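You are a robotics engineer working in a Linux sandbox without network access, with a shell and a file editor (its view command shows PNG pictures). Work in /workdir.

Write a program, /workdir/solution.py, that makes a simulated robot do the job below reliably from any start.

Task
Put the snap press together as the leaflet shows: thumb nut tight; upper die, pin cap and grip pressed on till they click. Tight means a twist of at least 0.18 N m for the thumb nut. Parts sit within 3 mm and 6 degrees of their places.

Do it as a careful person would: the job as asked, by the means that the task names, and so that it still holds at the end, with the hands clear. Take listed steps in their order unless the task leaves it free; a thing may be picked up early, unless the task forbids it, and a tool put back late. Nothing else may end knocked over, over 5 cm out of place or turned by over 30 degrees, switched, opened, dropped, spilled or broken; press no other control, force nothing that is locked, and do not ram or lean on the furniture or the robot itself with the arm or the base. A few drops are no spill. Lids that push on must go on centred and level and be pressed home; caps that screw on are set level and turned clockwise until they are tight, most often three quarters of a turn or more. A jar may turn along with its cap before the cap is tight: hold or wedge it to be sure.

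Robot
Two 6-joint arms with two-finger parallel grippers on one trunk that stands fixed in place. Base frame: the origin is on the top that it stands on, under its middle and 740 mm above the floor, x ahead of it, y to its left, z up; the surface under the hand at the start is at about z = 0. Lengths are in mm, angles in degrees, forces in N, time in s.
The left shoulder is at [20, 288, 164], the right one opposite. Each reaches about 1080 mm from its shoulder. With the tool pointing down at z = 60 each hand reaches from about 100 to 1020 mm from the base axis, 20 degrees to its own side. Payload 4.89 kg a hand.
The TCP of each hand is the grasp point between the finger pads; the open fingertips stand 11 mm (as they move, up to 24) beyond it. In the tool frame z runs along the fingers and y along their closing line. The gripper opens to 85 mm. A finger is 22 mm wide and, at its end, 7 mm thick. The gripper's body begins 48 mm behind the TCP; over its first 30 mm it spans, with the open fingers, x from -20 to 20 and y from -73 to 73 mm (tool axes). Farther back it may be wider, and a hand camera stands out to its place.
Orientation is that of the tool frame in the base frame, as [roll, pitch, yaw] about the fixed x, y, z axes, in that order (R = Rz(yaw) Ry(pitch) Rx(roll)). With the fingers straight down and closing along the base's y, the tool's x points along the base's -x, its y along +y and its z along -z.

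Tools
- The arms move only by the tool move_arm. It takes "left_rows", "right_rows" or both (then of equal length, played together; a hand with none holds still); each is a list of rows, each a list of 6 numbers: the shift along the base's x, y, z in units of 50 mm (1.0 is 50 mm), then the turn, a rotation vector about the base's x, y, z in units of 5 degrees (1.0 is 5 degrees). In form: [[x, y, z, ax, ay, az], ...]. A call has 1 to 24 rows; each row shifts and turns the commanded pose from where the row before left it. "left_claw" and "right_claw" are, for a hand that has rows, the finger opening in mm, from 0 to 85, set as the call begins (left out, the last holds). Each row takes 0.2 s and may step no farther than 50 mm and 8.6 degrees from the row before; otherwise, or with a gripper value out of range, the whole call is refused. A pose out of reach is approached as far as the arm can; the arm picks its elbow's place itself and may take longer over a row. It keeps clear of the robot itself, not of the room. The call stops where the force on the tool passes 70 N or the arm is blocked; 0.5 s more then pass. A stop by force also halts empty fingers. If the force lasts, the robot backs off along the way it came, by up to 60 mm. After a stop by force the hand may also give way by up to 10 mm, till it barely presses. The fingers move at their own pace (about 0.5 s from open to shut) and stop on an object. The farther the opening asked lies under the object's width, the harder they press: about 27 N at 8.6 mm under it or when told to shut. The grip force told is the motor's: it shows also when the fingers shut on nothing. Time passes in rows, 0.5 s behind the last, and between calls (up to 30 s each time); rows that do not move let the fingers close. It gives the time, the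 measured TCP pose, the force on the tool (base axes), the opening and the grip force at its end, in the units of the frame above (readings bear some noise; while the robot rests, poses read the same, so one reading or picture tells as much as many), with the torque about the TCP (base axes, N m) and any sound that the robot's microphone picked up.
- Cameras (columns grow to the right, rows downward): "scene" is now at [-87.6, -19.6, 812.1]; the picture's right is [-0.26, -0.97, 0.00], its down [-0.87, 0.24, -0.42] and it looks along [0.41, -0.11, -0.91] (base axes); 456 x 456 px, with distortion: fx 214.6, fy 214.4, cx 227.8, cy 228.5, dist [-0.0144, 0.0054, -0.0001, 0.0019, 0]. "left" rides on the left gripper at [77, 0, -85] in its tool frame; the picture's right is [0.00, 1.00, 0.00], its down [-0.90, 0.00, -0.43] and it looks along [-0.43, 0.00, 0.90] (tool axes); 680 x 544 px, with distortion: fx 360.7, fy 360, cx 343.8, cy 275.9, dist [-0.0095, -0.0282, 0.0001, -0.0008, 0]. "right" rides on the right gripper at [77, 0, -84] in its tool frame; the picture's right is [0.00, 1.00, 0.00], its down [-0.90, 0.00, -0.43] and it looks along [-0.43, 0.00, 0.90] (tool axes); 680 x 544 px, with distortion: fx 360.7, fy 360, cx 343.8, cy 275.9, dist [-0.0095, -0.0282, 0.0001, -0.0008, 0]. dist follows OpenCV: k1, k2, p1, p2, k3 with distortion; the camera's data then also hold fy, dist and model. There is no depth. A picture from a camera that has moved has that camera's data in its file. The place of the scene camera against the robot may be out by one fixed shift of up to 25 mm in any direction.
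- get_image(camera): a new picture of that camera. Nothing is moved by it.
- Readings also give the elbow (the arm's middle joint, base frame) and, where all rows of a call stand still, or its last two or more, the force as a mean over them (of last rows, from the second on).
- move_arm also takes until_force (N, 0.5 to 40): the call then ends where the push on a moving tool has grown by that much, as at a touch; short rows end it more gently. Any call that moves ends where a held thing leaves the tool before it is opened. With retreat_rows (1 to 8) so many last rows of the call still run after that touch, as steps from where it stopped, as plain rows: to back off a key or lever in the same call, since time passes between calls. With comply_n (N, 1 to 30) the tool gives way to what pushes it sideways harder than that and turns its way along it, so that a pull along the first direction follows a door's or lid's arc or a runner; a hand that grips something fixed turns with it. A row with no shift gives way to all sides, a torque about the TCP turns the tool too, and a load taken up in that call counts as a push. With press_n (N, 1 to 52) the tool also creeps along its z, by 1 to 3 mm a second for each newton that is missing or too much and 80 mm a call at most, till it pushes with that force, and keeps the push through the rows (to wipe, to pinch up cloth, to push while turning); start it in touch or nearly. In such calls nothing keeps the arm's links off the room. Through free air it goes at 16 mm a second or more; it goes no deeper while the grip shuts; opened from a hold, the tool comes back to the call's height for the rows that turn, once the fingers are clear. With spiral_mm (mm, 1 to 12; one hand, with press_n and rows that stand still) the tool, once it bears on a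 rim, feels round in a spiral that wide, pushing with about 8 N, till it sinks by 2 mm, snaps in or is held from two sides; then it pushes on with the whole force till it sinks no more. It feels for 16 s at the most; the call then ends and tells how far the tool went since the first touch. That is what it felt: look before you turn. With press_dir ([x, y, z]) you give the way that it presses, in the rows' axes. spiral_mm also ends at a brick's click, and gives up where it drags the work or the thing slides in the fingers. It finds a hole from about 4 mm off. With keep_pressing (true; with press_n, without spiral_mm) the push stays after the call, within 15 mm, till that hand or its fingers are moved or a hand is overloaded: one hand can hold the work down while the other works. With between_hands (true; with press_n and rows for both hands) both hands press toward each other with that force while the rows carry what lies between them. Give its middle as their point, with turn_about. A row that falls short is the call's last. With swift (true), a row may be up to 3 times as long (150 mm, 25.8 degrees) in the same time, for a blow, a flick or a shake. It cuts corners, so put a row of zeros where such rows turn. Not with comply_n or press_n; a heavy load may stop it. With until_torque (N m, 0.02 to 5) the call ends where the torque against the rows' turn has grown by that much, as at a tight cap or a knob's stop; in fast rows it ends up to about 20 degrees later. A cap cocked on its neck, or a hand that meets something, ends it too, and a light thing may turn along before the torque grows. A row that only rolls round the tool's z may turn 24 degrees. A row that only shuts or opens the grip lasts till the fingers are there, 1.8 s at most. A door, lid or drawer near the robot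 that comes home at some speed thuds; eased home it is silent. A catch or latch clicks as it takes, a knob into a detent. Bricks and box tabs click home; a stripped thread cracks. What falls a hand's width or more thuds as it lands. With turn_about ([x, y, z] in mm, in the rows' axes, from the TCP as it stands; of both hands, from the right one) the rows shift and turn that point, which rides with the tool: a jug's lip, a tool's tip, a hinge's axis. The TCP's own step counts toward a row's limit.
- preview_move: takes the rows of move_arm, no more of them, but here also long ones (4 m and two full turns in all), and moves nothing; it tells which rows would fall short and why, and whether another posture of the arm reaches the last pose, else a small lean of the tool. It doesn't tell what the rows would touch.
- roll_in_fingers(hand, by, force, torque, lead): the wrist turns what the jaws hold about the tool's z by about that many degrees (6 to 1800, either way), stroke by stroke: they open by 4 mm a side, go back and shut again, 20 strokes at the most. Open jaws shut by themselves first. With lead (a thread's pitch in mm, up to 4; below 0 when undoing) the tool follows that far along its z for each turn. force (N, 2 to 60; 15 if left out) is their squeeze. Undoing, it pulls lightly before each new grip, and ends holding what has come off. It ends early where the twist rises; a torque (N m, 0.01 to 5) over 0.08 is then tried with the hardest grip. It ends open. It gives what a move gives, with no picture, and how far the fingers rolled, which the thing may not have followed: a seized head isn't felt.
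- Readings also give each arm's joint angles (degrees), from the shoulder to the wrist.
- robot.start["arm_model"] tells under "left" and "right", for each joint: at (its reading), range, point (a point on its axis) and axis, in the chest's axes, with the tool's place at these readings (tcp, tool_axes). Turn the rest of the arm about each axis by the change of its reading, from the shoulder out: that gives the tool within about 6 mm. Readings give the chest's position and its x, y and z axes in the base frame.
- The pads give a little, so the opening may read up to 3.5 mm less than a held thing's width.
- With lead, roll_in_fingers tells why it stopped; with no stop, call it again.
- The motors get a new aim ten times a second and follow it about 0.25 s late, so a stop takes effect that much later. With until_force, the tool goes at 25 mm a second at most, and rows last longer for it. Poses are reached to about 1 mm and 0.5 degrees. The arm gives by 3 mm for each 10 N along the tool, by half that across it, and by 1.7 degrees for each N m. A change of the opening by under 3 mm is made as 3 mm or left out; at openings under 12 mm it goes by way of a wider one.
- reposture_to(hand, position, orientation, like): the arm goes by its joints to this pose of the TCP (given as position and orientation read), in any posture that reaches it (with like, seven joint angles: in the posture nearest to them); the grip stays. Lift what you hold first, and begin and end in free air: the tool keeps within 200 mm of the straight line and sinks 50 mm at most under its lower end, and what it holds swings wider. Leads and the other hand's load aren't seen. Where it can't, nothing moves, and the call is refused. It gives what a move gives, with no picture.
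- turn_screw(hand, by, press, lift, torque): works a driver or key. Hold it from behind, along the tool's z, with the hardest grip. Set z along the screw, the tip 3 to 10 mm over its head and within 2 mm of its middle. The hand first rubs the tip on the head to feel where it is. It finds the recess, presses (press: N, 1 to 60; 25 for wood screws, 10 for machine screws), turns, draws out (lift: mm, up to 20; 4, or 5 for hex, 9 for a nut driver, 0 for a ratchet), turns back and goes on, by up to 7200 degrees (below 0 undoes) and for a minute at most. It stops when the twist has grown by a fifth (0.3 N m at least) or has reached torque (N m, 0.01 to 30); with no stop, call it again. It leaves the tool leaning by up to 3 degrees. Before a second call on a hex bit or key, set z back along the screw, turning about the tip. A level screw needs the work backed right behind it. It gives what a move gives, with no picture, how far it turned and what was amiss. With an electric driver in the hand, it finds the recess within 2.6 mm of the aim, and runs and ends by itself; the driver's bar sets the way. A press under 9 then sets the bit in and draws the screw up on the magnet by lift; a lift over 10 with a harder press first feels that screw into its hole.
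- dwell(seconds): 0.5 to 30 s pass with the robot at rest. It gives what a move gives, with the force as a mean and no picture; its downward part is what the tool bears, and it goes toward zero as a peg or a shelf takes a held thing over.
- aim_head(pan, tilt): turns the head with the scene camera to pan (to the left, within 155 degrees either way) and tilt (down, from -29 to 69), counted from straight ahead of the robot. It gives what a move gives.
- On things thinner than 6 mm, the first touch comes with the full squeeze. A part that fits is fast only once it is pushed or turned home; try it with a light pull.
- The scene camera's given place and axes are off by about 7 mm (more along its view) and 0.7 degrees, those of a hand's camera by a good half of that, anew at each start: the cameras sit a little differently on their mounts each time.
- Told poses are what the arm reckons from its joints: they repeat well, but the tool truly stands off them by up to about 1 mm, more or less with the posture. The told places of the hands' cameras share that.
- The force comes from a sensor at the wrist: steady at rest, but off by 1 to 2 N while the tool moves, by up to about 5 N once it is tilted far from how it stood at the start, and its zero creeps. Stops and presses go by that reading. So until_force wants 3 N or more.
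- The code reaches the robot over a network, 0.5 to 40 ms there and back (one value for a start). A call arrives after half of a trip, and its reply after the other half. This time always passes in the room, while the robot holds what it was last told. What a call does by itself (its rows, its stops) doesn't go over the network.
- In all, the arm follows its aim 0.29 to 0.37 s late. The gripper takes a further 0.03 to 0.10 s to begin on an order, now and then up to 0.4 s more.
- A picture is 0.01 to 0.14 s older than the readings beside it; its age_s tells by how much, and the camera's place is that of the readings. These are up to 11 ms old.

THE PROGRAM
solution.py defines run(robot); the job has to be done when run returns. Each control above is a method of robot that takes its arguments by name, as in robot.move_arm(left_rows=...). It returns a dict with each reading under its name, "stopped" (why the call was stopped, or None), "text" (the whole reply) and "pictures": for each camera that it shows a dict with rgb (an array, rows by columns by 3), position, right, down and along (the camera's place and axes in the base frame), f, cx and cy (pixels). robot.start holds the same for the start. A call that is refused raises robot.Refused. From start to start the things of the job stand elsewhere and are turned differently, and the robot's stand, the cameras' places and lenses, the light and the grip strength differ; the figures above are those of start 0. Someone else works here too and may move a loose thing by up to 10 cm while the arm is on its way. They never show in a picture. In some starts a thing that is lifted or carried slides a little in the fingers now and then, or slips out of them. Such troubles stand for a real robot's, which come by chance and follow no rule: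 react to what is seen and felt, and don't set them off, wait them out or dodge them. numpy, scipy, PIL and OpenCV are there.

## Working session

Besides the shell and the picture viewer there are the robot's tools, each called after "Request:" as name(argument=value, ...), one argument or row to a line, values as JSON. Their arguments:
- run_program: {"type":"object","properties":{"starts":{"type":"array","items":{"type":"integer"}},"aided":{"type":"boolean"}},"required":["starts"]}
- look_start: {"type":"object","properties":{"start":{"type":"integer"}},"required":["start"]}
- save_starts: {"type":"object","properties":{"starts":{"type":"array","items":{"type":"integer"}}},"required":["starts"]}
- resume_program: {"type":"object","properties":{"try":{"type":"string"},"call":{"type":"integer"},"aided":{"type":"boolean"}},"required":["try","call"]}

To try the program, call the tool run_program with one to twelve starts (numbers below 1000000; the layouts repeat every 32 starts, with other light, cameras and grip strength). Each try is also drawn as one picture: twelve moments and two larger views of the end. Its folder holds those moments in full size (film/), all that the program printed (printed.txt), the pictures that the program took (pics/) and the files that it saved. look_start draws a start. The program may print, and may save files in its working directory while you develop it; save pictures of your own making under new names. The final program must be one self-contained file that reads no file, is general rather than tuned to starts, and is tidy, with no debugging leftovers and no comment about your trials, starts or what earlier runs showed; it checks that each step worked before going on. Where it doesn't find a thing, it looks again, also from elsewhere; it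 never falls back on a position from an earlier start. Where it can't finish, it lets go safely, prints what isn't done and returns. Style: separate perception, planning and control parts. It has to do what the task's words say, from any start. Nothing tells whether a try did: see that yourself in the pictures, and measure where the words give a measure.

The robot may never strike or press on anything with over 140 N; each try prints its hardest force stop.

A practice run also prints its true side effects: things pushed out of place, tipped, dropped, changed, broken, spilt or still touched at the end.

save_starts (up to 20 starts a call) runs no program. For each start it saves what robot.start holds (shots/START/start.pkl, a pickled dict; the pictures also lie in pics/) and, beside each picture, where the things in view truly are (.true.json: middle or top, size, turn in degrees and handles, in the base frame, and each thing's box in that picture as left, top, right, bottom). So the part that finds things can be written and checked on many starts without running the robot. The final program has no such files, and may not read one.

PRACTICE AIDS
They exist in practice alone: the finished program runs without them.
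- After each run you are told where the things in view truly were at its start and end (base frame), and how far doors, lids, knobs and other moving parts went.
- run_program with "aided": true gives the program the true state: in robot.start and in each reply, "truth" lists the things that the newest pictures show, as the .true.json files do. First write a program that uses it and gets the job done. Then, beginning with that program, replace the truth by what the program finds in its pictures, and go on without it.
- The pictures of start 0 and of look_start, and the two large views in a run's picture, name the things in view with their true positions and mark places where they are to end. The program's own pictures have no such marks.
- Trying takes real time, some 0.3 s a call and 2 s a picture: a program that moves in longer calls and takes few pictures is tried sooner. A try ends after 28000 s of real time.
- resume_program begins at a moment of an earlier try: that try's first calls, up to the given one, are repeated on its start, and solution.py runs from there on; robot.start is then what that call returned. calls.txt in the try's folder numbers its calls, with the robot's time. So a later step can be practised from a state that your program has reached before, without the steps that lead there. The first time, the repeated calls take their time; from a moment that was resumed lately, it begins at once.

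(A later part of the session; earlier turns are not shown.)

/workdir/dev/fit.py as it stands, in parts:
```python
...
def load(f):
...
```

View /tmp/o.png

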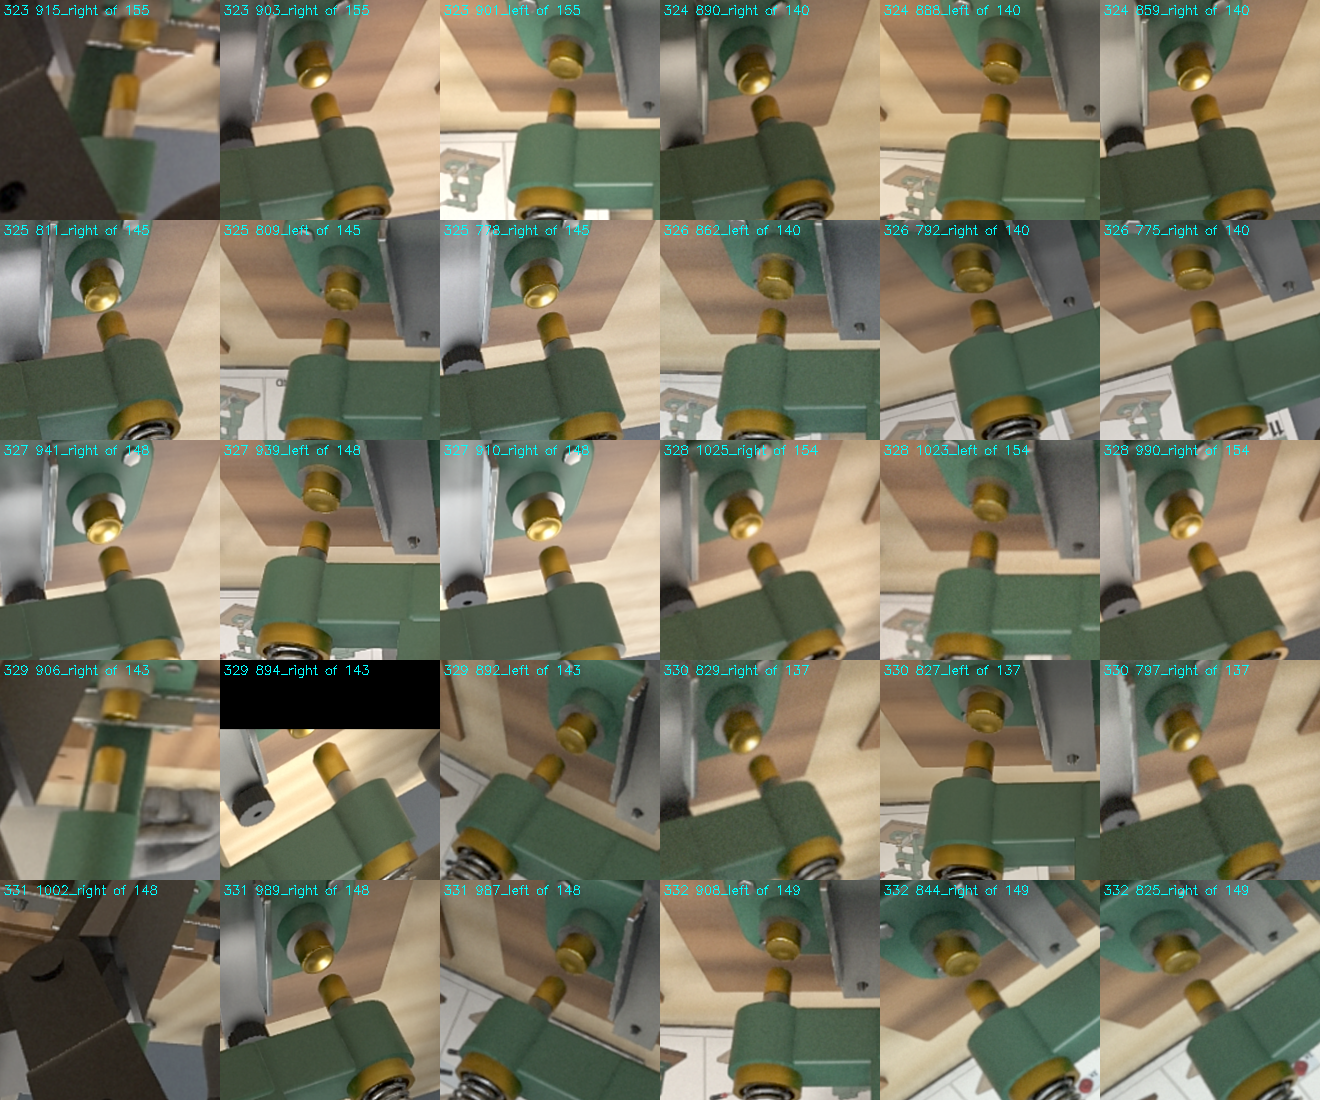

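```bash
cd /workdir; cat /tmp/t141.py; OMP_NUM_THREADS=1 python3 /tmp/t141.py 057_start328 "(328,-55,147)" -20 940 1054 110 /tmp/o1.png; for s in 327 328 332; do echo $s; ls runs/057_start$s/pics | sort -n | awk -F_ '$1>560 && $1<830' | tr '\n' ' '; echo; done
```

```text
import sys; sys.path.insert(0,'/workdir/dev')
from lib import *
import json
run,pt,y0,lo,hi,W=sys.argv[1],np.array(eval(sys.argv[2]),float),float(sys.argv[3]),int(sys.argv[4]),int(sys.argv[5]),float(sys.argv[6])
fs=sorted(glob.glob(f'/workdir/runs/{run}/pics/*.png'),key=lambda f:int(os.path.basename(f).split('_')[0]))
P=Thing('press',PRESS,shift(329,y0,0)); ims=[]; Z=165
for f in fs:
    n=int(os.path.basename(f).split('_')[0])
    if not lo<=n<=hi: continue
    j=json.load(open(f[:-4]+'.json')); e=np.array(j['position']); R=np.column_stack([j['right'],j['down'],j['along']])
    l=(pt-e)@R
    if l[2]<50: continue
    u=l[:2]/l[2]*j['f']+[j['cx'],j['cy']]
    if not(10<u[0]<670 and 10<u[1]<534) or P.solids.hide(np.array([pt+(0,0,4)]),e).any(): continue
    im=np.array(Image.open(f).convert('RGB')); S=Z/(W*j['f']/l[2])
    M=np.array([[S,0,Z/2-S*u[0]],[0,S,Z/2-S*u[1]]]); t=cv2.warpAffine((255*(im/255.)**.7).astype(np.uint8),M,(Z,Z),flags=cv2.INTER_CUBIC)
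    cv2.putText(t,f'{os.path.basename(f)[:-4]} {l[2]:.0f}',(3,14),0,.42,(0,255,255)); ims.append(t)
print(len(ims)); sheet(ims[:56],sys.argv[7],8)
9
327
562_right.json 562_right.png 567_left.json 567_left.png 573_left.json 573_left.png 579_left.json 579_left.png 582_left.json 582_left.png 599_left.json 599_left.png 603_left.json 603_left.png 610_right.json 610_right.png 616_right.json 616_right.png 626_right.json 626_right.png 630_right.json 630_right.png 634_left.json 634_left.png 643_left.json 643_left.png 678_left.json 678_left.png 693_right.json 693_right.png 700_right.json 700_right.png 708_left.json 708_left.png 712_left.json 712_left.png 721_left.json 721_left.png 725_left.json 725_left.png 729_right.json 729_right.png 734_right.json 734_right.png 756_left.json 756_left.png 758_right.json 758_right.png 763_left.json 763_left.png 765_left.json 765_left.png 767_right.json 767_right.png 772_right.json 772_right.png 776_right.json 776_right.png 781_right.json 781_right.png 784_right.json 784_right.png 793_right.json 793_right.png 797_right.json 797_right.png 803_left.json 803_left.png 807_left.json 807_left.png 814_left.json 814_left.png 816_right.json 816_right.png 821_right.json 821_right.png 829_right.json 829_right.png 
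328
561_left.json 561_left.png 568_left.json 568_left.png 573_right.json 573_right.png 577_right.json 577_right.png 598_left.json 598_left.png 606_left.json 606_left.png 612_right.json 612_right.png 621_left.json 621_left.png 624_left.json 624_left.png 643_left.json 643_left.png 647_left.json 647_left.png 655_right.json 655_right.png 661_right.json 661_right.png 668_right.json 668_right.png 672_right.json 672_right.png 676_left.json 676_left.png 684_left.json 684_left.png 719_left.json 719_left.png 730_right.json 730_right.png 737_right.json 737_right.png 742_right.json 742_right.png 745_right.json 745_right.png 760_right.json 760_right.png 765_right.json 765_right.png 770_right.json 770_right.png 776_right.json 776_right.png 787_right.json 787_right.png 791_right.json 791_right.png 795_left.json 795_left.png 803_left.json 803_left.png 828_left.json 828_left.png 
332
567_right.json 567_right.png 571_right.json 571_right.png 576_left.json 576_left.png 582_left.json 582_left.png 590_left.json 590_left.png 602_right.json 602_right.png 606_right.json 606_right.png 612_right.json 612_right.png 616_right.json 616_right.png 626_right.json 626_right.png 630_right.json 630_right.png 634_left.json 634_left.png 639_left.json 639_left.png 676_left.json 676_left.png 680_right.json 680_right.png 684_right.json 684_right.png 688_left.json 688_left.png 696_left.json 696_left.png 723_left.json 723_left.png 725_right.json 725_right.png 730_left.json 730_left.png 732_left.json 732_left.png 734_right.json 734_right.png 739_right.json 739_right.png 744_right.json 744_right.png 752_right.json 752_right.png 757_right.json 757_right.png 765_right.json 765_right.png 768_right.json 768_right.png 774_left.json 774_left.png 778_left.json 778_left.png 785_left.json 785_left.png 787_right.json 787_right.png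 792_right.json 792_right.png 801_right.json 801_right.png 806_right.json 806_right.png 812_right.json 812_right.png 822_right.json 822_right.png 825_right.json 825_right.png 829_left.json 829_left.png 
```

View /tmp/o1.png

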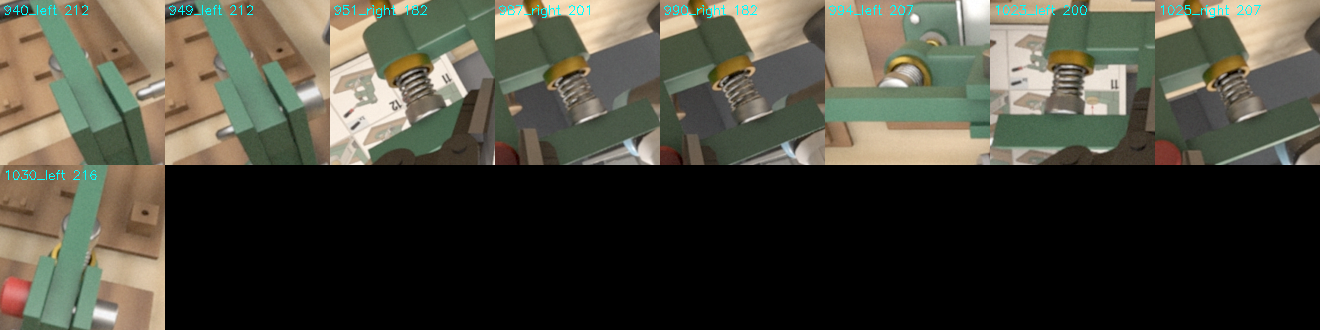

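```bash
cd /workdir; export OMP_NUM_THREADS=1; python3 /tmp/t141.py 057_start327 "(329,-5,68)" 30 620 770 90 /tmp/o1.png; python3 /tmp/t141.py 057_start328 "(329,-55,68)" -20 660 850 90 /tmp/o2.png; python3 /tmp/t141.py 057_start332 "(328,-6,68)" 29 600 740 90 /tmp/o3.png; python3 - <<'E'
from PIL import Image
ims=[Image.open(f'/tmp/o{i}.png') for i in (1,2,3)]
W=max(i.width for i in ims); H=sum(i.height+10 for i in ims)
o=Image.new('RGB',(W,H),'white'); y=0
for i in ims: o.paste(i,(0,y)); y+=i.height+10
o.save('/tmp/o.png')
E
sed -n 640,760p runs/057_start327/calls.txt | tr '\n' ';' | sed 's/ s move_arm//g'
```

```text
11
13
13
640 1042.7 s preview_move;641 1044.2;642 1045.7;643 1046.5;644 1046.5 s get_image;645 1046.6 s preview_move;646 1046.6 s preview_move;647 1047.7;648 1047.9 s preview_move;649 1050.6;650 1051.5;651 1051.5 s get_image;652 1078.8 s preview_move;653 1081.5;654 1082.9;655 1083.0 s preview_move;656 1085.8;657 1086.7;658 1086.7 s get_image;659 1088.9;660 1090.4;661 1091.2;662 1091.2 s get_image;663 1092.2;664 1093.6;665 1095.1;666 1096.2;667 1098.2;668 1099.1 s preview_move;669 1103.8;670 1104.6;671 1104.6 s get_image;672 1108.5;673 1109.6;674 1110.4;675 1110.4 s get_image;676 1111.4 s preview_move;677 1115.3;678 1116.2;679 1116.2 s get_image;680 1117.8 s preview_move;681 1123.3;682 1124.1;683 1125.0;684 1125.0 s get_image;685 1129.1;686 1130.5;687 1132.0;688 1133.5;689 1134.7 s preview_move;690 1139.8;691 1141.2;692 1143.4;693 1145.3;694 1146.5;695 1147.8;696 1149.1;697 1150.1;698 1151.2;699 1151.2 s preview_move;700 1151.3 s preview_move;701 1155.2;702 1155.2 s preview_move;703 1156.6;704 1157.5;705 1157.5 s get_image;706 1158.4;707 1158.4 s get_image;708 1158.8 s preview_move;709 1160.3;710 1161.5;711 1162.4;712 1162.4 s get_image;713 1163.4;714 1163.4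 s get_image;715 1164.3;716 1164.3 s get_image;717 1164.8 s preview_move;718 1167.5;719 1168.9;720 1169.8;721 1169.8 s get_image;722 1170.0 s preview_move;723 1172.5;724 1173.3;725 1173.3 s get_image;726 1182.0;727 1182.0 s preview_move;728 1183.7;729 1184.5;730 1184.5 s get_image;731 1186.9;732 1187.7;733 1187.8 s get_image;734 1188.7;735 1190.2;736 1191.7;737 1192.7;738 1194.8;739 1195.4 s preview_move;740 1198.3;741 1199.2;742 1199.2 s get_image;743 1200.6;744 1201.5;745 1201.5 s get_image;746 1201.6 s preview_move;747 1202.4;748 1203.5 s preview_move;749 1208.4;750 1209.3;751 1209.3 s get_image;752 1210.2 s preview_move;753 1213.0;754 1213.9;755 1213.9 s get_image;756 1215.9;757 1219.5;758 1220.7;759 1220.7 s preview_move;760 1223.2;
```

View /tmp/o.png

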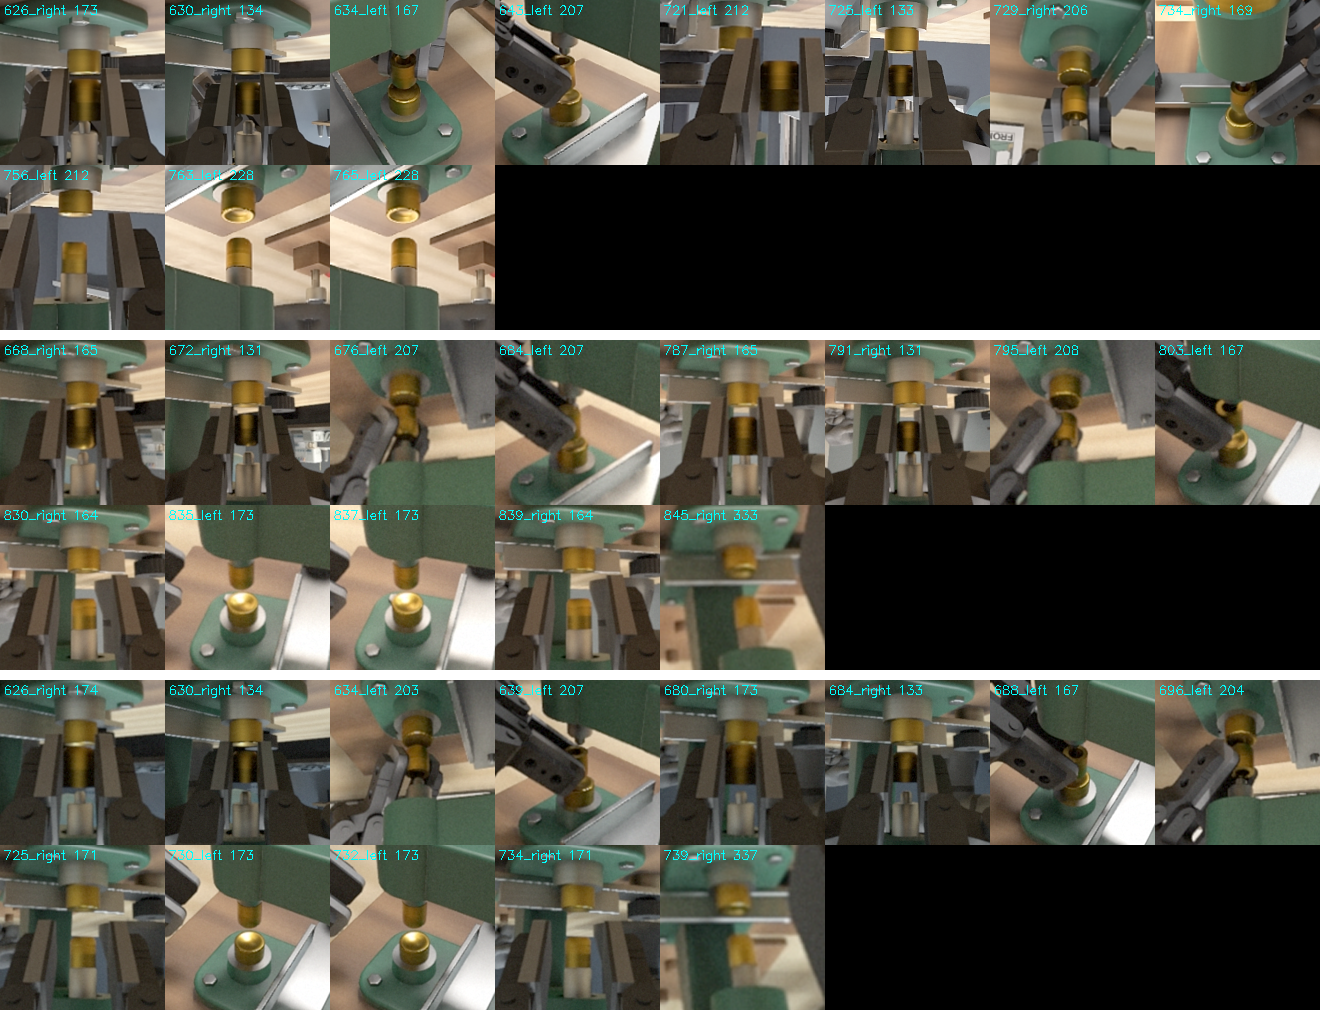

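```bash
cd /workdir; grep -H "Trouble" runs/05[0-7]_start*/printed.txt | grep -v "slipped" | cut -c1-150 | tail -50; ls -d runs/0[3-5]*_start* | wc -l; grep -l "upper die doesn't click" runs/*/printed.txt
```

```text
runs/050_start250/printed.txt:Trouble('enough')
runs/051_start288/printed.txt:Trouble('enough')
runs/051_start299/printed.txt:Trouble('enough')
runs/052_start288/printed.txt:Trouble('enough')
runs/053_start288/printed.txt:Trouble('enough')
runs/055_start314/printed.txt:Trouble: the upper die has been moved.
runs/055_start314/printed.txt:Trouble: the pivot pin is not to be found.
runs/055_start314/printed.txt:Trouble: the pivot pin is not to be found.
runs/055_start314/printed.txt:Trouble: the pivot pin is not to be found.
runs/055_start314/printed.txt:Trouble: the pivot pin is not to be found.
runs/055_start314/printed.txt:Trouble: the pivot pin is not to be found.
runs/055_start314/printed.txt:Trouble: the right arm finds no free way.
runs/055_start314/printed.txt:Trouble: the pivot pin is not to be found.
runs/055_start314/printed.txt:Trouble: the pivot pin is not to be found.
runs/055_start314/printed.txt:Trouble: the pivot pin is not to be found.
runs/056_start321/printed.txt:Trouble: the thumb nut has been moved.
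runs/057_start324/printed.txt:Trouble: the pin cap doesn't click.
runs/057_start325/printed.txt:Trouble: the lever grip doesn't go in.
runs/057_start325/printed.txt:Trouble: the lever grip doesn't go in.
runs/057_start327/printed.txt:Trouble: the upper die doesn't click.
runs/057_start328/printed.txt:Trouble: the upper die doesn't click.
runs/057_start329/printed.txt:Trouble: the upper die has been moved.
runs/057_start332/printed.txt:Trouble: the upper die can't be lined up as it is held.
runs/057_start332/printed.txt:Trouble: the upper die doesn't click.
105
runs/057_start327/printed.txt
runs/057_start328/printed.txt
runs/057_start332/printed.txt
```

```bash
cd /workdir; sed -n 1700,2110p solution.py
```

```text
    obstacles holds what is in the way of each arm, the better placed one first.
    The goal is the place asked for or, if no grasp serves both for taking and
    for setting the part, one of the spots from which one does.
    """
    name, ground = thing.name, obstacles["left"]
    take = {side: takings(name, side, rested(thing, ground), solids, fringe) for side, solids in obstacles.items()}
    mount = {side: settings(name, side, place, solids) for side, solids in obstacles.items()}

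    def move(side, grasp, goal):
        return side, grasp.handle, grasp.poses[take[side](grasp)[1]], goal

    def gets_at(side, grasp):
        space = Space(side, obstacles[side], grasp.handle.width + PICK_PLAY)
        return space.way_out(thing.pose @ grasp.poses[take[side](grasp)[1]]) is not None

    @functools.cache
    def gets_there(side, grasp):
        handle, held = grasp.hold(name)
        space = Space(side, obstacles[side], handle.width, load=placed(held, thing.model.balls))
        before = space.way_out(mount[side](grasp)[1].poised @ inverse(held))
        return before is not None and space.admits(before)

    def leads_on(spot, side):
        retake = takings(name, side, rested(thing.at(spot.rest), ground), obstacles[side])
        return any(mount[side](grasp) and retake(grasp) and gets_there(side, grasp) for grasp in grasps(name))

    for side in obstacles:
        grasp = best_grasp(name, mount[side], take[side], lambda each: gets_there(side, each) and gets_at(side, each))
        if grasp:
            return move(side, grasp, place)
    for spot, side in itertools.product(spots, obstacles):
        grasp = best_grasp(name, take[side], settings(name, side, spot, obstacles[side]),
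                           functools.partial(gets_at, side))
        if grasp and any(leads_on(spot, other) for other in obstacles):
            return move(side, grasp, spot)
    return None


BRACE_LEAD = 7.0


def braces(side, point, push, obstacles):
    """Yields tool poses just short of where the shut fingertips push on a point, the best first."""
    space, tips = Space(side, obstacles, 0), np.array([(x, y, fingertip(0)) for x in (-8, 8) for y in (-5, 5)])
    rated = []
    for slant, heading, roll in itertools.product((0, 20, 35, 50, 65), range(0, 360, 30), (0, 90, 180, 270)):
        pose = pointing(-push) @ leaning(heading, slant, roll)
        depths = carry(pose, tips) @ push
        foremost = carry(pose, tips[depths > depths.max() - 0.5].mean(0))
        pose = shift(*point - foremost - BRACE_LEAD * push) @ pose
        rated.append((-slant / 150 - 0.15 * strain(side, pose), pose))
    for _, pose in by_score(rated, len(rated)):
        if space.admits_arm(pose) and space.hand_gap(pose) > 4 and space.admits(pose @ shift(0, 0, -25)):
            yield pose


STROKE_STEP = 7


def plan_stroke(side, seat, obstacles):
    """The tool poses of the longest clockwise stroke that a hand can make with the thumb nut."""
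    space = Space(side, obstacles, KNURL.width, RELEASE_PLAY)
    best = []
    for slant, roll in itertools.product((25, 35), (0, 180)):
        hold = shift(0, 0, 9 + slant / 8) @ leaning(0, slant, roll) @ shift(0, 0, 5 - fingertip(KNURL.width))
        poses = [seat @ turn(0, 0, -angle) @ hold for angle in range(-119, 120, STROKE_STEP)]
        for free, stroke in itertools.groupby(poses, lambda pose: space.hand_gap(pose, 4) > 2.5
                                              and space.admits_arm(pose)):
            best = max(best, list(stroke) if free else [], key=len)
    return best


# =============================================================================
# Control
# =============================================================================

def fits_a_row(a, b):
    return np.linalg.norm((b - a)[:3, 3]) < 46 and np.linalg.norm(rotation_vector(b @ inverse(a))) < 8.4


def rows_through(poses):
    return np.round([[*(b - a)[:3, 3] / 50, *rotation_vector(b @ inverse(a)) / 5]
                     for a, b in zip(poses, poses[1:])], 5).tolist()


def drive(ways, claws=None, **options):
    """Runs hands through their poses, a row for each; tells whether a touch that was asked for ended it."""
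    leader = next(iter(ways))
    for first in range(0, len(ways[leader]), 24):
        parts = {hand: poses[first:first + 24] for hand, poses in ways.items()}
        call = {hand.side + "_rows": rows_through([hand.aim] + part) for hand, part in parts.items()}
        call.update({hand.side + "_claw": float(np.clip(claw, 0, FULL_OPENING))
                     for hand, claw in (claws or {}).items() if claw is not None})
        reply = leader.robot.move_arm(**call, **options)
        leader.readings.update(reply)
        stop = reply["stopped"]
        for hand, part in parts.items():
            hand.aim = part[-1]
            hand.clicks += any(sound in str(reply.get("heard")) for sound in ("click", "snap"))
            short = f"{hand.side} hand out of reach" in reply["text"]
            if short and not stop and hand.strays(3):
                stop = "fell short of its aim"
            if short or stop or "press_n" in options:
                hand.aim = hand.pose
        if stop and "left the tool" in stop:
            raise Trouble("the part has slipped out of the fingers")
        if stop and "asked" not in stop and "spiral_mm" not in options:
            raise Trouble(f"the {leader.side} arm {stop}")
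        if stop:
            return True
    return False


class Hand:
    """One arm with its gripper and camera.

    aim is the pose that the arm is being told to keep; in contact it lies
    beyond the measured pose by as much as the arm gives.  load is the thing in
    the fingers, handle where they hold it, and held its pose in the tool frame.
    """

    def __init__(self, robot, side, readings):
        self.robot, self.side, self.readings = robot, side, readings
        self.camera = Camera()
        self.aim = self.pose
        self.load, self.handle, self.held = None, None, SAME
        self.clicks = 0

    @property
    def pose(self):
        pose = shift(*self.readings[self.side + "_position"])
        pose[:3, :3] = Rotation.from_euler("xyz", self.readings[self.side + "_orientation"], degrees=True).as_matrix()
        return pose

    @property
    def opening(self):
        return float(np.clip(self.readings[self.side + "_opening"], 0, FULL_OPENING + 1))

    @property
    def force(self):
        return np.array(self.readings[self.side + "_contact_force"], float)

    @property
    def twist(self):
        """The torque on the tool about the vertical, in N m."""
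        return self.readings[self.side + "_wrist_torque"][2]

    @property
    def holds(self):
        """Whether the fingers are as far apart as their load is wide."""
        return abs(self.opening - self.handle.width) < 3.5

    def carrying(self, pose):
        """The tool pose that puts the load at this pose."""
        return pose @ inverse(self.held)

    def picture(self):
        self.rest(1)
        return self.robot.get_image(camera=self.side)["pictures"][self.side]

    def play(self, poses, claw=None, **options):
        return drive({self: poses}, {self: claw}, **options)

    def line(self, goal, step=25.0, **options):
        """Moves straight to a pose, by so many mm a row."""
        count = max(np.linalg.norm(goal[:3, 3] - self.aim[:3, 3]) / step,
                    np.linalg.norm(rotation_vector(goal @ inverse(self.aim))) / min(7, 2 * step), 0.5)
        return self.play([between(self.aim, goal, share) for share in spread(0, 1, 1 / count)[1:]], **options)

    def feel(self, goal, force=8):
        """Moves slowly to a pose; tells whether it met something on the way."""
        behind = self.force @ unit((goal - self.aim)[:3, 3])
        return self.line(goal, 5, until_force=force + float(np.clip(behind - 3, 0, 25)))

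    def creep(self, goal):
        """Moves slowly to a pose, on a way that should be free."""
        if self.feel(goal):
            raise Trouble(f"the {self.side} hand touched something on its way")

    def relax(self):
        """Gives way to whatever the hand is pushing or pulling on."""
        for _ in range(4):
            self.aim = self.pose
            self.rest(3)
            if np.linalg.norm(self.force) < 10:
                return
            self.line(shift(*5 * unit(self.force)) @ self.pose, 3)

    def rest(self, rows=2, claw=None):
        """Stands still, so that the fingers finish moving and the force is a mean."""
        self.play([self.aim] * rows, claw)

    def strays(self, by):
        """Whether the measured pose is off the aim by more than so many mm or degrees."""
        error = inverse(self.aim) @ self.pose
        return max(np.linalg.norm(error[:3, 3]), np.linalg.norm(rotation_vector(error))) > by

    def settle(self, goal):
        """In free air: brings the measured pose to a goal.

        The arm doesn't follow very small steps, so it comes anew from a little way off.
        """
        for _ in range(3):
            if np.allclose(self.aim, goal) and not self.strays(0.5):
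                break
            if self.strays(0.5):
                self.aim = between(self.aim, self.pose, 1 if self.strays(1.2) else 0.6)
            self.play([between(self.aim, goal, 0.5) @ shift(0, 0, -1.5), goal @ shift(0, 0, -1.5), goal, goal])

    def grip(self):
        """Shuts the fingers and waits till they have stopped."""
        self.rest(1, claw=0)
        for _ in range(3):
            if self.readings[self.side + "_grip_force"] > 15:
                break
            self.rest(2)

    def would_follow(self, poses):
        """Whether the robot would take the hand through these poses; it keeps its arms clear of itself."""
        rows = rows_through([self.aim] + poses[::-math.ceil(len(poses) / 24)][::-1])
        return "fall short" not in self.robot.preview_move(**{self.side + "_rows": rows})["text"]

    def reaches(self, goal):
        return self.would_follow([between(self.aim, goal, share / 8) for share in range(1, 9)])

    def follow(self, postures):
        """Travels through postures that were planned from where the arm stands; tells whether the robot would."""
        if self.strays(1.2):
            self.aim = self.pose
        poses = [self.aim]
        for a, b in zip(postures, postures[1:]):
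            for count in range(1, 200) if np.any(a != b) else ():
                leg = [arm_chain(self.side, a + (b - a) * step / count)[0] for step in range(1, count + 1)]
                if all(map(fits_a_row, poses[-1:] + leg, leg)):
                    poses += leg + leg[-1:]
                    break
        poses = poses[1:-1] or poses
        if not self.would_follow(poses):
            return False
        self.play(poses)
        return True


# =============================================================================
# The job
# =============================================================================

FOUND, SURE = 0.42, 0.55
PRESS_SHARPNESS = 0.3
LEAFLET_ZONE = Box((455, 800), (-700, 400), (0, 290)).solid
UNSEEN = LEAFLET_ZONE + Box((120, 460), (-700, 700), (0, 110)).solid


class Workshop:
    """What is known of the bench, and the two hands that look at it and move over it."""

    def __init__(self, robot):
        readings = dict(robot.start)
        self.hands = {side: Hand(robot, side, readings) for side in SIDES}
        self.things = {}
        self.mounted = []
        self.misses = collections.Counter()
        self.ruled_out = collections.defaultdict(list)
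        self.clutter = UNSEEN

    @property
    def known(self):
        for hand in self.hands.values():
            if hand.load:
                hand.load.pose = hand.pose @ hand.held
        return list(self.things.values())

    @property
    def press(self):
        return self.things["press"]

    @property
    def boards(self):
        return [self.things[name] for name in ("small board", "lever board") if name in self.things]

    @property
    def loose(self):
        return [thing for thing in self.known if thing.name in PARTS and thing.name not in self.mounted]

    @property
    def bench_ends(self):
        return BENCH_ENDS.solids.moved(shift(0, self.press.pose[1, 3], 0)) if "press" in self.things else Solids()

    def on_press(self, pose):
        """A pose as told in the frame of the press."""
        return inverse(self.press.pose) @ pose

    def move_press(self, pose, but=None):
        """Notes a new pose of the press, and with it of all that is mounted on it."""
        move = pose @ inverse(self.press.pose)
        for name in {"press", "press board", *self.mounted} - {but}:
            self.things[name].pose = move @ self.things[name].pose

    def seat_of(self, name):
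        return self.things[PARTS[name].host].pose @ PARTS[name].seat

    def next_part(self):
        return next((name for name in PARTS if name not in self.mounted), None)

    def other(self, hand):
        return next(other for other in self.hands.values() if other is not hand)

    def nearest_hand(self, point):
        return self.hands["left" if point[1] > self.press.pose[1, 3] else "right"]

    def obstacles(self, *without):
        things = solids_of(thing for thing in self.known if thing not in without)
        return ROOM.solids + self.bench_ends + self.clutter + things

    def lasting_obstacles(self, hand, *without):
        """What is in a hand's way even when the other one has made room."""
        other = self.other(hand)
        return self.obstacles(*without) + arm_solids(other.side, self.parking(other), FULL_OPENING)

    def stopovers(self, thing):
        return stopovers(thing, self.press, self.boards, self.obstacles(thing))

    def space(self, hand, opening=None):
        other = self.other(hand)
        obstacles = self.obstacles(hand.load) + arm_solids(other.side, other.pose, other.opening)
        load = placed(hand.held, hand.load.model.balls) if hand.load else Shape.balls
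        return Space(hand.side, obstacles, hand.opening if opening is None else opening, load=load)

    # --- Moving

    def way_out(self, hand):
        return self.space(hand).eased(hand.pose).way_out(hand.pose, hand.reaches)

    def withdraw(self, hand):
        """Takes a hand straight out into free air; where it meets something, it goes back and tries another way.

        If it has no way out, the other hand leaves first, unless that one holds a part.
        """
        other, out = self.other(hand), self.way_out(hand)
        if out is None and not other.load and self.way_out(other) is not None:
            self.goes(other, self.parking(other))
            out = self.way_out(hand)
        start, back = hand.pose, hand.pose @ shift(0, 0, -30)
        if out is not None and np.allclose(out, start):
            return
        for goal in (out, shift(0, 0, 20) @ back, back, shift(0, 0, 30) @ start):
            if goal is not None and (goal is out or hand.reaches(goal)):
                hand.aim = hand.pose
                if not hand.feel(goal):
                    return
                hand.line(start, 5)
        raise Trouble(f"the {hand.side} hand is caught")

    def parking(self, hand):
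        """The tool pose at which a hand is out of the other one's way."""
        return shift(500, self.press.pose[1, 3] + 430 * SIDES[hand.side], 400) @ leaning(180, 0)

    def crosses(self, hand, goal, opening):
        """Takes a hand through free air, its fingers no wider apart than need be; tells whether there was a way."""
        if opening < hand.opening - 1 and self.space(hand, opening).hand_gap(hand.pose) > AMPLE_GAP:
            hand.rest(1, opening)
        if not any(map(hand.follow, self.space(hand).routes(hand.pose, goal))):
            return False
        if abs(opening - hand.opening) > 1 and not hand.load:
            hand.rest(1, opening)
        return True

    def goes(self, hand, goal, claw=None):
        """Takes a hand to a pose, or to the free air straight before it; tells whether there was a way."""
        other, opening = self.other(hand), hand.opening if claw is None else claw
        beside = Space(hand.side, arm_solids(other.side, other.pose, other.opening), opening)
        end, joints = self.space(hand, opening).way_out(goal), arm_joints(hand.side, goal, LIMP)
        if end is None or joints is None or beside.gap(joints) < 4:
            return False
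        self.withdraw(hand)
        return self.crosses(hand, end, opening)

    def park(self, hand):
        """Takes a hand out of the way; if the other one bars it, that one goes first."""
        if not self.goes(hand, self.parking(hand)):
            self.goes(self.other(hand), self.parking(self.other(hand)))
            self.travel(hand, self.parking(hand), give_way=False)

    def travel(self, hand, goal, claw=None, give_way=True):
        """Takes a hand to a pose, or to the free air straight before it; the other hand may have to give way."""
        if self.goes(hand, goal, claw):
            return
        if not give_way:
            raise Trouble(f"the {hand.side} arm finds no free way")
        self.park(self.other(hand))
        self.travel(hand, goal, claw, give_way=False)

    # --- Looking

    def look(self, hand):
        picture = hand.picture()
        grippers = [Thing(each.side, hand_model(round(each.opening), each is not hand), each.pose)
                    for each in self.hands.values()]
        return View(picture, hand.camera, grippers, Thing("pads", pad_model(hand.opening), hand.pose))

    def look_from(self, hand, choices, keep_off=Solids()):
        """A view from the first of these tool poses that the hand can get to, in a list."""
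        space = Space(hand.side, self.space(hand).obstacles + keep_off, FULL_OPENING, load=BETWEEN_FINGERS)
        for pose in itertools.islice(filter(space.admits, choices), 4):
            if self.crosses(hand, pose, FULL_OPENING):
                return [self.look(hand)]
        return []

    def look_towards(self, hand, target, distance, heading, tilt):
        """A view of a place from about this distance and direction, in a list."""
        self.withdraw(hand)
```

```bash
cd /workdir; cat > /tmp/t150.py <<'E'
import sys,glob,os,json
import numpy as np
run,lo,hi=sys.argv[1],int(sys.argv[2]),int(sys.argv[3])
calls=[l.split() for l in open(f'/workdir/runs/{run}/calls.txt')]
pics=sorted(glob.glob(f'/workdir/runs/{run}/pics/*.json'),key=lambda f:int(os.path.basename(f).split('_')[0]))
pics=[p for p in pics if int(os.path.basename(p).split('_')[0])>0]
k=0; out=[]; t0=0; on=False
for c in calls:
    t=float(c[1])
    if c[3]=='get_image':
        p=pics[k]; k+=1; n=int(os.path.basename(p).split('_')[0]); on=lo<=n<hi
        if lo<=n<=hi:
            j=json.load(open(p)); out.append(f"\n[{c[0]}] {os.path.basename(p)[:-5]} {np.round(j['position'],1)} :")
    elif on: out.append('p' if c[3]=='preview_move' else f'{t-t0:.1f}')
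    t0=t
print(' '.join(out))
E
python3 /tmp/t150.py 057_start327 616 770; python3 /tmp/t150.py 057_start328 661 840;  python3 /tmp/t150.py 057_start332 567 735
```

```text
[569] 616_right [276.2 230.9 149.2] : 1.1 1.5 1.5 1.4 1.1 2.1 p 5.5 0.9 
[579] 626_right [ 466.2 -117.1   70.8] : 2.0 1.1 0.9 
[583] 630_right [435.6 -90.7  71.3] : p 3.1 0.8 
[587] 634_left [226.8  54.8 189.5] : p 0.9 p 5.4 5.5 4.3 0.8 
[595] 643_left [458.4 122.6 173.8] : 4.2 1.4 1.5 1.3 p 5.0 1.5 1.9 1.8 1.3 1.2 1.3 1.2 1.3 1.3 1.2 1.3 1.3 1.2 1.3 1.1 1.0 1.3 p 1.5 1.3 p p 2.3 p 1.3 1.4 0.9 
[629] 678_left [240.   92.9 387.9] : p p 0.9 p 5.5 1.3 3.1 1.1 p 2.1 p 1.5 1.5 0.8 
[644] 693_right [ 337.8 -305.8  168. ] : p p 1.1 p 2.7 0.9 
[651] 700_right [ 247.7 -148.2  145.8] : p 2.7 1.4 p 2.8 0.9 
[658] 708_left [ 300.1 -235.   180.8] : 2.2 1.5 0.8 
[662] 712_left [ 296.9 -237.2  150.7] : 1.0 1.4 1.5 1.1 2.0 p 4.7 0.8 
[671] 721_left [542.4  41.7  61.7] : 3.9 1.1 0.8 
[675] 725_left [457.1  39.9  61.9] : p 3.9 0.9 
[679] 729_right [154.9 -52.9 175.8] : p 5.5 0.8 0.9 
[684] 734_right [ 330.1 -125.1  190.6] : 4.1 1.4 1.5 1.5 p 5.1 1.4 2.2 1.9 1.2 1.3 1.3 1.0 1.1 p p 3.9 p 1.4 0.9 
[705] 756_left [531.9  66.6  76.5] : 0.9 
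[707] 758_right [265.4 -43.3 303.4] : p 1.5 1.2 0.9 
[712] 763_left [481.8 148.  156.4] : 1.0 
[714] 765_left [481.8 148.  156.4] : 0.9 
[716] 767_right [265.4 -43.3 303.4] : p 2.7 1.4 0.9

[611] 661_right [271.3 196.8 148.6] : 1.0 1.1 2.1 p 5.1 0.9 
[618] 668_right [ 438.6 -183.8   74.8] : 1.9 1.1 0.9 
[622] 672_right [ 415.5 -156.4   74.8] : p 4.1 0.9 
[626] 676_left [153.7  -7.  174.1] : p p 0.9 p 5.5 2.5 0.9 
[634] 684_left [456.4  73.1 175.4] : 4.0 1.4 p 5.5 1.5 2.1 1.4 17.7 1.3 1.3 1.3 1.3 1.3 1.3 1.3 1.3 1.4 1.3 1.3 1.3 1.1 1.3 1.3 p 1.3 1.3 p 2.1 p 1.3 1.5 0.9 
[667] 719_left [255.5  64.5 388.9] : p 5.1 3.1 1.2 p 2.1 p 1.0 1.3 0.9 
[678] 730_right [ 329.6 -342.3  168.2] : p p 0.9 p 2.5 0.9 
[685] 737_right [ 202.3 -214.6  145.3] : 26.8 p 1.5 0.9 
[690] 742_right [ 223.6 -215.3  151.3] : 2.2 0.9 
[693] 745_right [ 221.4 -217.8  120.1] : 1.0 1.1 2.1 p 5.1 2.9 0.9 p 2.0 p 1.3 1.3 0.9 
[707] 760_right [ 319.7 -342.2  169.7] : p 5.5 1.1 0.9 
[712] 765_right [ 191.8 -215.   146.2] : 12.4 p 3.1 1.0 
[717] 770_right [ 294.6 -298.5  176.5] : 2.3 1.5 1.5 1.5 1.0 
[723] 776_right [ 276.5 -282.8  149.7] : 1.0 1.5 1.5 1.5 1.1 2.1 p 5.3 0.9 
[733] 787_right [ 387.1 -213.4   75. ] : 1.9 1.1 0.9 
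[737] 791_right [ 374.7 -180.2   75.2] : p 2.7 0.9 
[741] 795_left [152.8  -7.2 174.4] : p p 0.8 p 5.6 1.5 0.9 
[749] 803_left [431.5   5.6 188.8] : 4.3 1.6 1.5 1.5 p p 1.1 p 4.9 1.5 2.0 1.8 1.3 1.3 1.4 1.2 1.2 1.1 p p 2.1 p 1.5 0.9 
[774] 828_left [288.6  12.1 302.4] : 0.9 
[776] 830_right [ 382.8 -212.3   82.3] : p 4.7 1.5 0.9 
[781] 835_left [452.  -20.1 187.1] : 1.1 
[783] 837_left [452.  -20.1 187.1] : 0.9 
[785] 839_right [ 382.8 -212.3   82.3] : p 1.8 1.3 0.9

[520] 567_right [ 465.7 -122.5   74.7] : 2.1 1.1 0.9 
[524] 571_right [433.7 -96.8  74.6] : p 5.5 1.5 0.9 
[529] 576_left [155.3  39.1 174.7] : p 5.5 2.3 0.9 
[534] 582_left [458.5 120.2 174.1] : 3.5 1.3 p 2.1 p 1.9 0.9 
[542] 590_left [418.   90.5 387.2] : p 5.1 3.0 1.1 p p 2.1 p 1.1 1.3 0.9 
[554] 602_right [ 329.9 -298.2  170. ] : p 2.7 0.9 
[558] 606_right [ 202.4 -170.6  146.3] : 14.5 p 3.3 0.9 
[563] 612_right [ 286.8 -251.8  185.7] : 2.4 1.5 0.9 
[567] 616_right [ 286.9 -251.6  149.9] : 1.0 1.5 1.5 1.5 1.1 2.1 p 5.3 0.9 
[577] 626_right [ 466.4 -118.9   73.5] : 2.1 1.1 0.9 
[581] 630_right [434.2 -92.9  72.6] : p 4.3 0.9 
[585] 634_left [155.7  40.6 173.7] : p 5.5 2.3 0.8 
[590] 639_left [458.2 122.4 173.1] : 4.1 1.4 1.5 1.6 p 5.1 1.5 2.2 1.7 1.3 1.3 1.3 1.3 1.3 1.3 1.3 1.3 1.2 1.3 1.3 1.3 1.3 1.1 1.1 1.3 p 1.5 1.3 p p 2.3 p 1.3 1.7 0.9 
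[626] 676_left [241.8  91.2 387.7] : p 1.5 0.9 
[630] 680_right [ 387.4 -173.    76.7] : 2.2 1.0 0.9 
[634] 684_right [ 374.1 -134.1   76.2] : p 3.5 0.8 
[638] 688_left [432.9  52.5 188.4] : p 0.9 p 5.5 1.5 0.8 
[645] 696_left [154.9  39.  173.8] : 2.0 1.5 1.5 1.4 p 2.9 1.5 2.1 1.8 1.3 1.2 1.4 1.3 1.2 1.3 1.3 1.3 1.3 1.3 1.1 1.9 p 2.1 p 1.7 0.9 
[672] 723_left [260.9  31.9 305.3] : 0.9 
[674] 725_right [ 385.4 -168.1   87.7] : p 4.3 1.5 0.9 
[679] 730_left [440.5  56.3 186.4] : 1.1 
[681] 732_left [440.5  56.3 186.4] : 0.9 
[683] 734_right [ 385.5 -168.1   87.7] : p 1.9 1.3 0.9
```

```bash
cd /workdir; sed -n 2255,2470p solution.py; cat /tmp/fin.py
```

```text
    def is_expected(self, thing):
        """Whether a part is at its place on its board, or close by its seat."""
        return self.is_at_home(thing) or thing.is_near(self.seat_of(thing.name), 15, 15)

    def rivals(self, thing):
        """The other loose parts that are believed to be where this one is."""
        return [other for other in self.loose if np.linalg.norm(other.centre - thing.centre) < 12]

    def least_merit(self, thing):
        """Grey parts have many look-alikes, so they have to show better, till they have been missed a few times."""
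        doubtful = thing.model.colour == "grey" and not self.is_expected(thing)
        return FOUND + doubtful * 0.03 * max(3 - self.misses[thing.name], 0)

    def finds(self, name):
        """Yields (merit, thing, views) for what looks like a part from close by; stops when one is sure.

        Bright steel may mirror any colour, so a part that shows very many edges may be known by these alone.
        """
        seen = []
        for guess in self.guesses(name, seen):
            self.ruled_out[name].append(guess)
            for again in (False, True):
                views = self.close_ups(guess)
                seen += views
                if len(views) < 2:
                    break
                region = [(middle - reach, middle + reach) for middle, reach in zip(guess.centre, (20, 20, 12))]
                known = [other for other in self.known if other not in self.rivals(guess)]
                merit, guess = search(guess, views, known, region, tried=[guess.pose, *self.homes(name)])[0]
                if len(grades := edge_grades(sightings(guess, views, known))) > 300:
                    merit = max(merit, np.mean(grades))
                if merit < 0.3:
                    break
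                if merit > self.least_merit(guess):
                    yield merit, guess, views
                    if merit > SURE or self.is_expected(guess) or (again and guess.model.is_round):
                        return

    def locate(self, name):
        """Finds a loose part afresh; gives the views that show it.

        After a miss it turns to other places, and after the next one it begins anew.
        """
        last = {name: self.things[name]} if name in self.things else {}
        if self.misses[name] % 2 == 0:
            self.ruled_out[name].clear()
        for _, thing, views in by_score(self.finds(name), 1):
            for rival in self.rivals(thing):
                del self.things[rival.name]
            self.things[name] = thing
            self.clutter = self.clutter.without(thing.balls, 15)
            self.ruled_out[name].clear()
            return views
        self.things.update(last)
        self.misses[name] += 1
        raise Trouble(f"the {name} is not to be found")

    def close_ups(self, guess):
        """Two views of where a part is thought to be; they also correct the pose of the board that it is on."""
        self.things[guess.name], views = guess, []
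        first = self.nearest_hand(guess.centre)
        for hand, alone in itertools.product((first, self.other(first)), (False, False, True, True)):
            if len(views) < 2:
                if alone:
                    self.goes(self.other(hand), self.parking(self.other(hand)))
                views += self.look_at(hand, guess, [view.eye for view in views],
                                      (170, 230) if guess.model.radius < 50 else (210, 260))
        for board in self.boards:
            if np.linalg.norm(board.centre - guess.centre) < board.model.radius + 30:
                fit(sightings(board, views, self.known), [(board, (1, 1, 0, 0, 0, 0.5))])
        del self.things[guess.name]
        return views


ATTEMPTS = 9
SEEN_WELL, SEEN_CLEARLY = 0.3, 0.4
TIGHT, FIRM = 0.24, 0.42
SEAT_PLAY = 3.5
SEAT_PLAYS = {"thumb nut": 1.2, "pivot pin": 1.5, "return spring": 2.5}


class Assembly:
    """The steps of the leaflet.

    stance is the tool pose that was last tried.  When a step keeps failing,
    the room that the camera took there is shunned, so that the plan changes.
    When there is no plan, daring tells how much closer the hands may come to things.
    """

    def __init__(self, shop):
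        self.shop = shop
        self.clicked = set()
        self.stance, self.shunned, self.daring = SAME, Solids(), 0
        self.taken_at = {}

    # --- Places

    def braces(self, helper, name, place, obstacles):
        back, point = BACKS[name]
        return braces(helper.side, carry(self.shop.things[back].pose, point), -place.way, obstacles)

    def place_of(self, name):
        """Where a part is to be let go; for the nut that is the start of the thread."""
        shop, part = self.shop, PARTS[name]
        seat = part.seat @ shift(0, 0, THREAD_LENGTH * (name == "thumb nut"))
        place = Place(shop.things[part.host], seat, seat[:3, 2] * part.lead)
        if name not in BACKS:
            return place
        return replace(place, helpers={
            shop.other(helper).side: arm_solids(helper.side, brace, 0).moved(SAME, -14)
            for helper in shop.hands.values()
            for brace in itertools.islice(self.braces(helper, name, place, shop.obstacles()), 1)})

    def obstacles(self, hand, thing):
        return self.shop.lasting_obstacles(hand, thing).moved(SAME, self.daring) + self.shunned

    def suited(self, hand, place):
        """A place as turned to suit the way the load is held, or None if there is no such turn."""
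        obstacles = self.obstacles(hand, hand.load).moved(SAME, 1)
        setting = plan_seat(hand.load.name, hand.side, hand.handle, hand.held, place, obstacles)
        return setting and setting[1]

    def next_move(self, thing, fringe, place):
        shop = self.shop
        near = shop.nearest_hand(thing.centre)
        obstacles = {hand.side: self.obstacles(hand, thing) for hand in (near, shop.other(near))}
        if move := plan_move(thing, fringe, place, shop.stopovers(thing), obstacles):
            return move
        if len(self.shunned.rows):
            self.shunned = Solids()
        elif self.daring < 2:
            self.daring += 1
        else:
            raise Trouble(f"there is no way to take the {thing.name}")
        return self.next_move(thing, fringe, place)

    def sits(self, name, place):
        thing = self.shop.things[name]
        if name == "thumb nut" and thing.is_near(place.pose @ shift(0, 0, -THREAD_LENGTH * 0.7), 3, 6):
            return True
        return self.is_at(thing, place.pose) and (name not in BACKS or name in self.clicked)

    def is_at(self, thing, pose):
        """What has clicked is home on its host, and may have swung with it."""
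        return thing.is_near(pose, *((8, 10) if thing.name in self.clicked else (3, 6)))

    # --- Taking parts and letting them go

    def pick(self, hand, thing, handle, grasp, views, lift):
        shop = self.shop
        self.stance = thing.pose @ grasp
        shop.travel(hand, thing.pose @ grasp, handle.width + PICK_PLAY)
        for _ in range(2):
            views.append(shop.look(hand))
            if not follow_up(thing, views, shop.known):
                raise Trouble(f"the {thing.name} has been moved")
            hand.creep(thing.pose @ grasp)
            hand.settle(thing.pose @ grasp)
        hand.grip()
        if thing.name not in self.taken_at or thing.centre[2] < PLATE_TOP:
            self.taken_at[thing.name] = hand.pose
        hand.load, hand.handle = thing, handle.once_shut(hand.opening)
        hand.held = as_gripped(thing.model, hand.handle, inverse(hand.pose) @ thing.pose)
        if not hand.holds or hand.feel(shift(*lift) @ hand.pose, 12):
            self.release(hand)
            raise Trouble(f"the {thing.name} didn't come with the fingers")

    def release(self, hand):
        thing = hand.load
        thing.pose = hand.pose @ hand.held
        hand.load = None
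        hand.rest(1, claw=max(hand.opening, hand.handle.width) + RELEASE_PLAY)
        self.shop.withdraw(hand)

    def lay_down(self, hand, spots=()):
        """Puts the load down at the first of these places, or of any others, that suits the way it is held.

        Failing that, the hand feels its way back down to where it took the load.
        """
        shop = self.shop
        origin = Place(shop.press, shop.on_press(self.taken_at[hand.load.name] @ hand.held), 70 * UP)
        spots = itertools.chain(spots, shop.stopovers(hand.load))
        spot = next(filter(None, (self.suited(hand, spot) for spot in spots)), origin)
        self.stance = hand.carrying(spot.poised)
        shop.travel(hand, self.stance)
        self.slide(hand, spot, 4)
        self.release(hand)

    def fetch(self, name, place):
        """Gives a hand that holds a part in a way that suits its place, or None if the part sits there already."""
        shop = self.shop
        for _ in range(5):
            for hand in shop.hands.values():
                if hand.load and hand.load.name == name and self.suited(hand, place):
                    return hand
                if hand.load:
                    self.lay_down(hand)
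            views, thing = shop.locate(name), shop.things[name]
            if name == "return spring" and thing.pose[2, 2] < -0.3:
                thing.pose = thing.about_centre(turn(180, 0, 0)).pose
            if self.sits(name, place):
                return None
            side, handle, grasp, goal = self.next_move(thing, fringe_of(thing, views, shop.known), place)
            self.pick(shop.hands[side], thing, handle, grasp, views, place.way_back(thing))
            if goal is not place:
                self.lay_down(shop.hands[side], [goal])
        raise Trouble(f"the {name} can't be taken in a way that suits its place")

    # --- Lining up

    def gauge(self, hand, place, views, on_the_way):
        """Measures how the load sits in the fingers, and where its host is, most of all where they are to meet.

        The first view is the hand's own; if that shows little of the load, the one taken on the way stands in.
        """
import sys; sys.path.insert(0,'/workdir/dev')
from lib import *
import json
def tool_of(j):
    R=np.column_stack([j['right'],j['down'],j['along']]); C=np.column_stack([[0,1,0],[-.9026,0,-.4305],[-.4305,0,.9026]])
    P=np.eye(4); P[:3,:3]=Rotation.from_matrix(R@C.T).as_matrix(); P[:3,3]=np.array(j['position'])-P[:3,:3]@[77,0,-84.5]; return P
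class Fin:
    def __init__(s,run):
        s.fs={int(os.path.basename(f).split('_')[0]):f for f in glob.glob(f'/workdir/runs/{run}/pics/*.png') if not os.path.basename(f).startswith('000')}
        s.cams={'left':Camera(),'right':Camera()}; s.ns=sorted(s.fs)
        for n in s.ns[:2]: s.view(n)
    def view(s,n,opening=85):
        f=s.fs[n]; j=json.load(open(f[:-4]+'.json')); side='left' if 'left' in f else 'right'; P=tool_of(j)
        v=View(dict(j,rgb=np.array(Image.open(f).convert('RGB'))),s.cams[side],[Thing(side,hand_model(opening,False),P)],Thing('pads',pad_model(opening),P)); v.n=n; v.side=side; return v
    def calibrate(s,y0):
        V=[s.view(n) for n in s.ns[:12]]; close=V[4:7]+V[9:12]; press=Thing('press',PRESS,shift(330,y0,0)); ok=calibrate(press,close,[press,Thing('press board',PRESS_BOARD,press.pose)]); return ok,press,V
```

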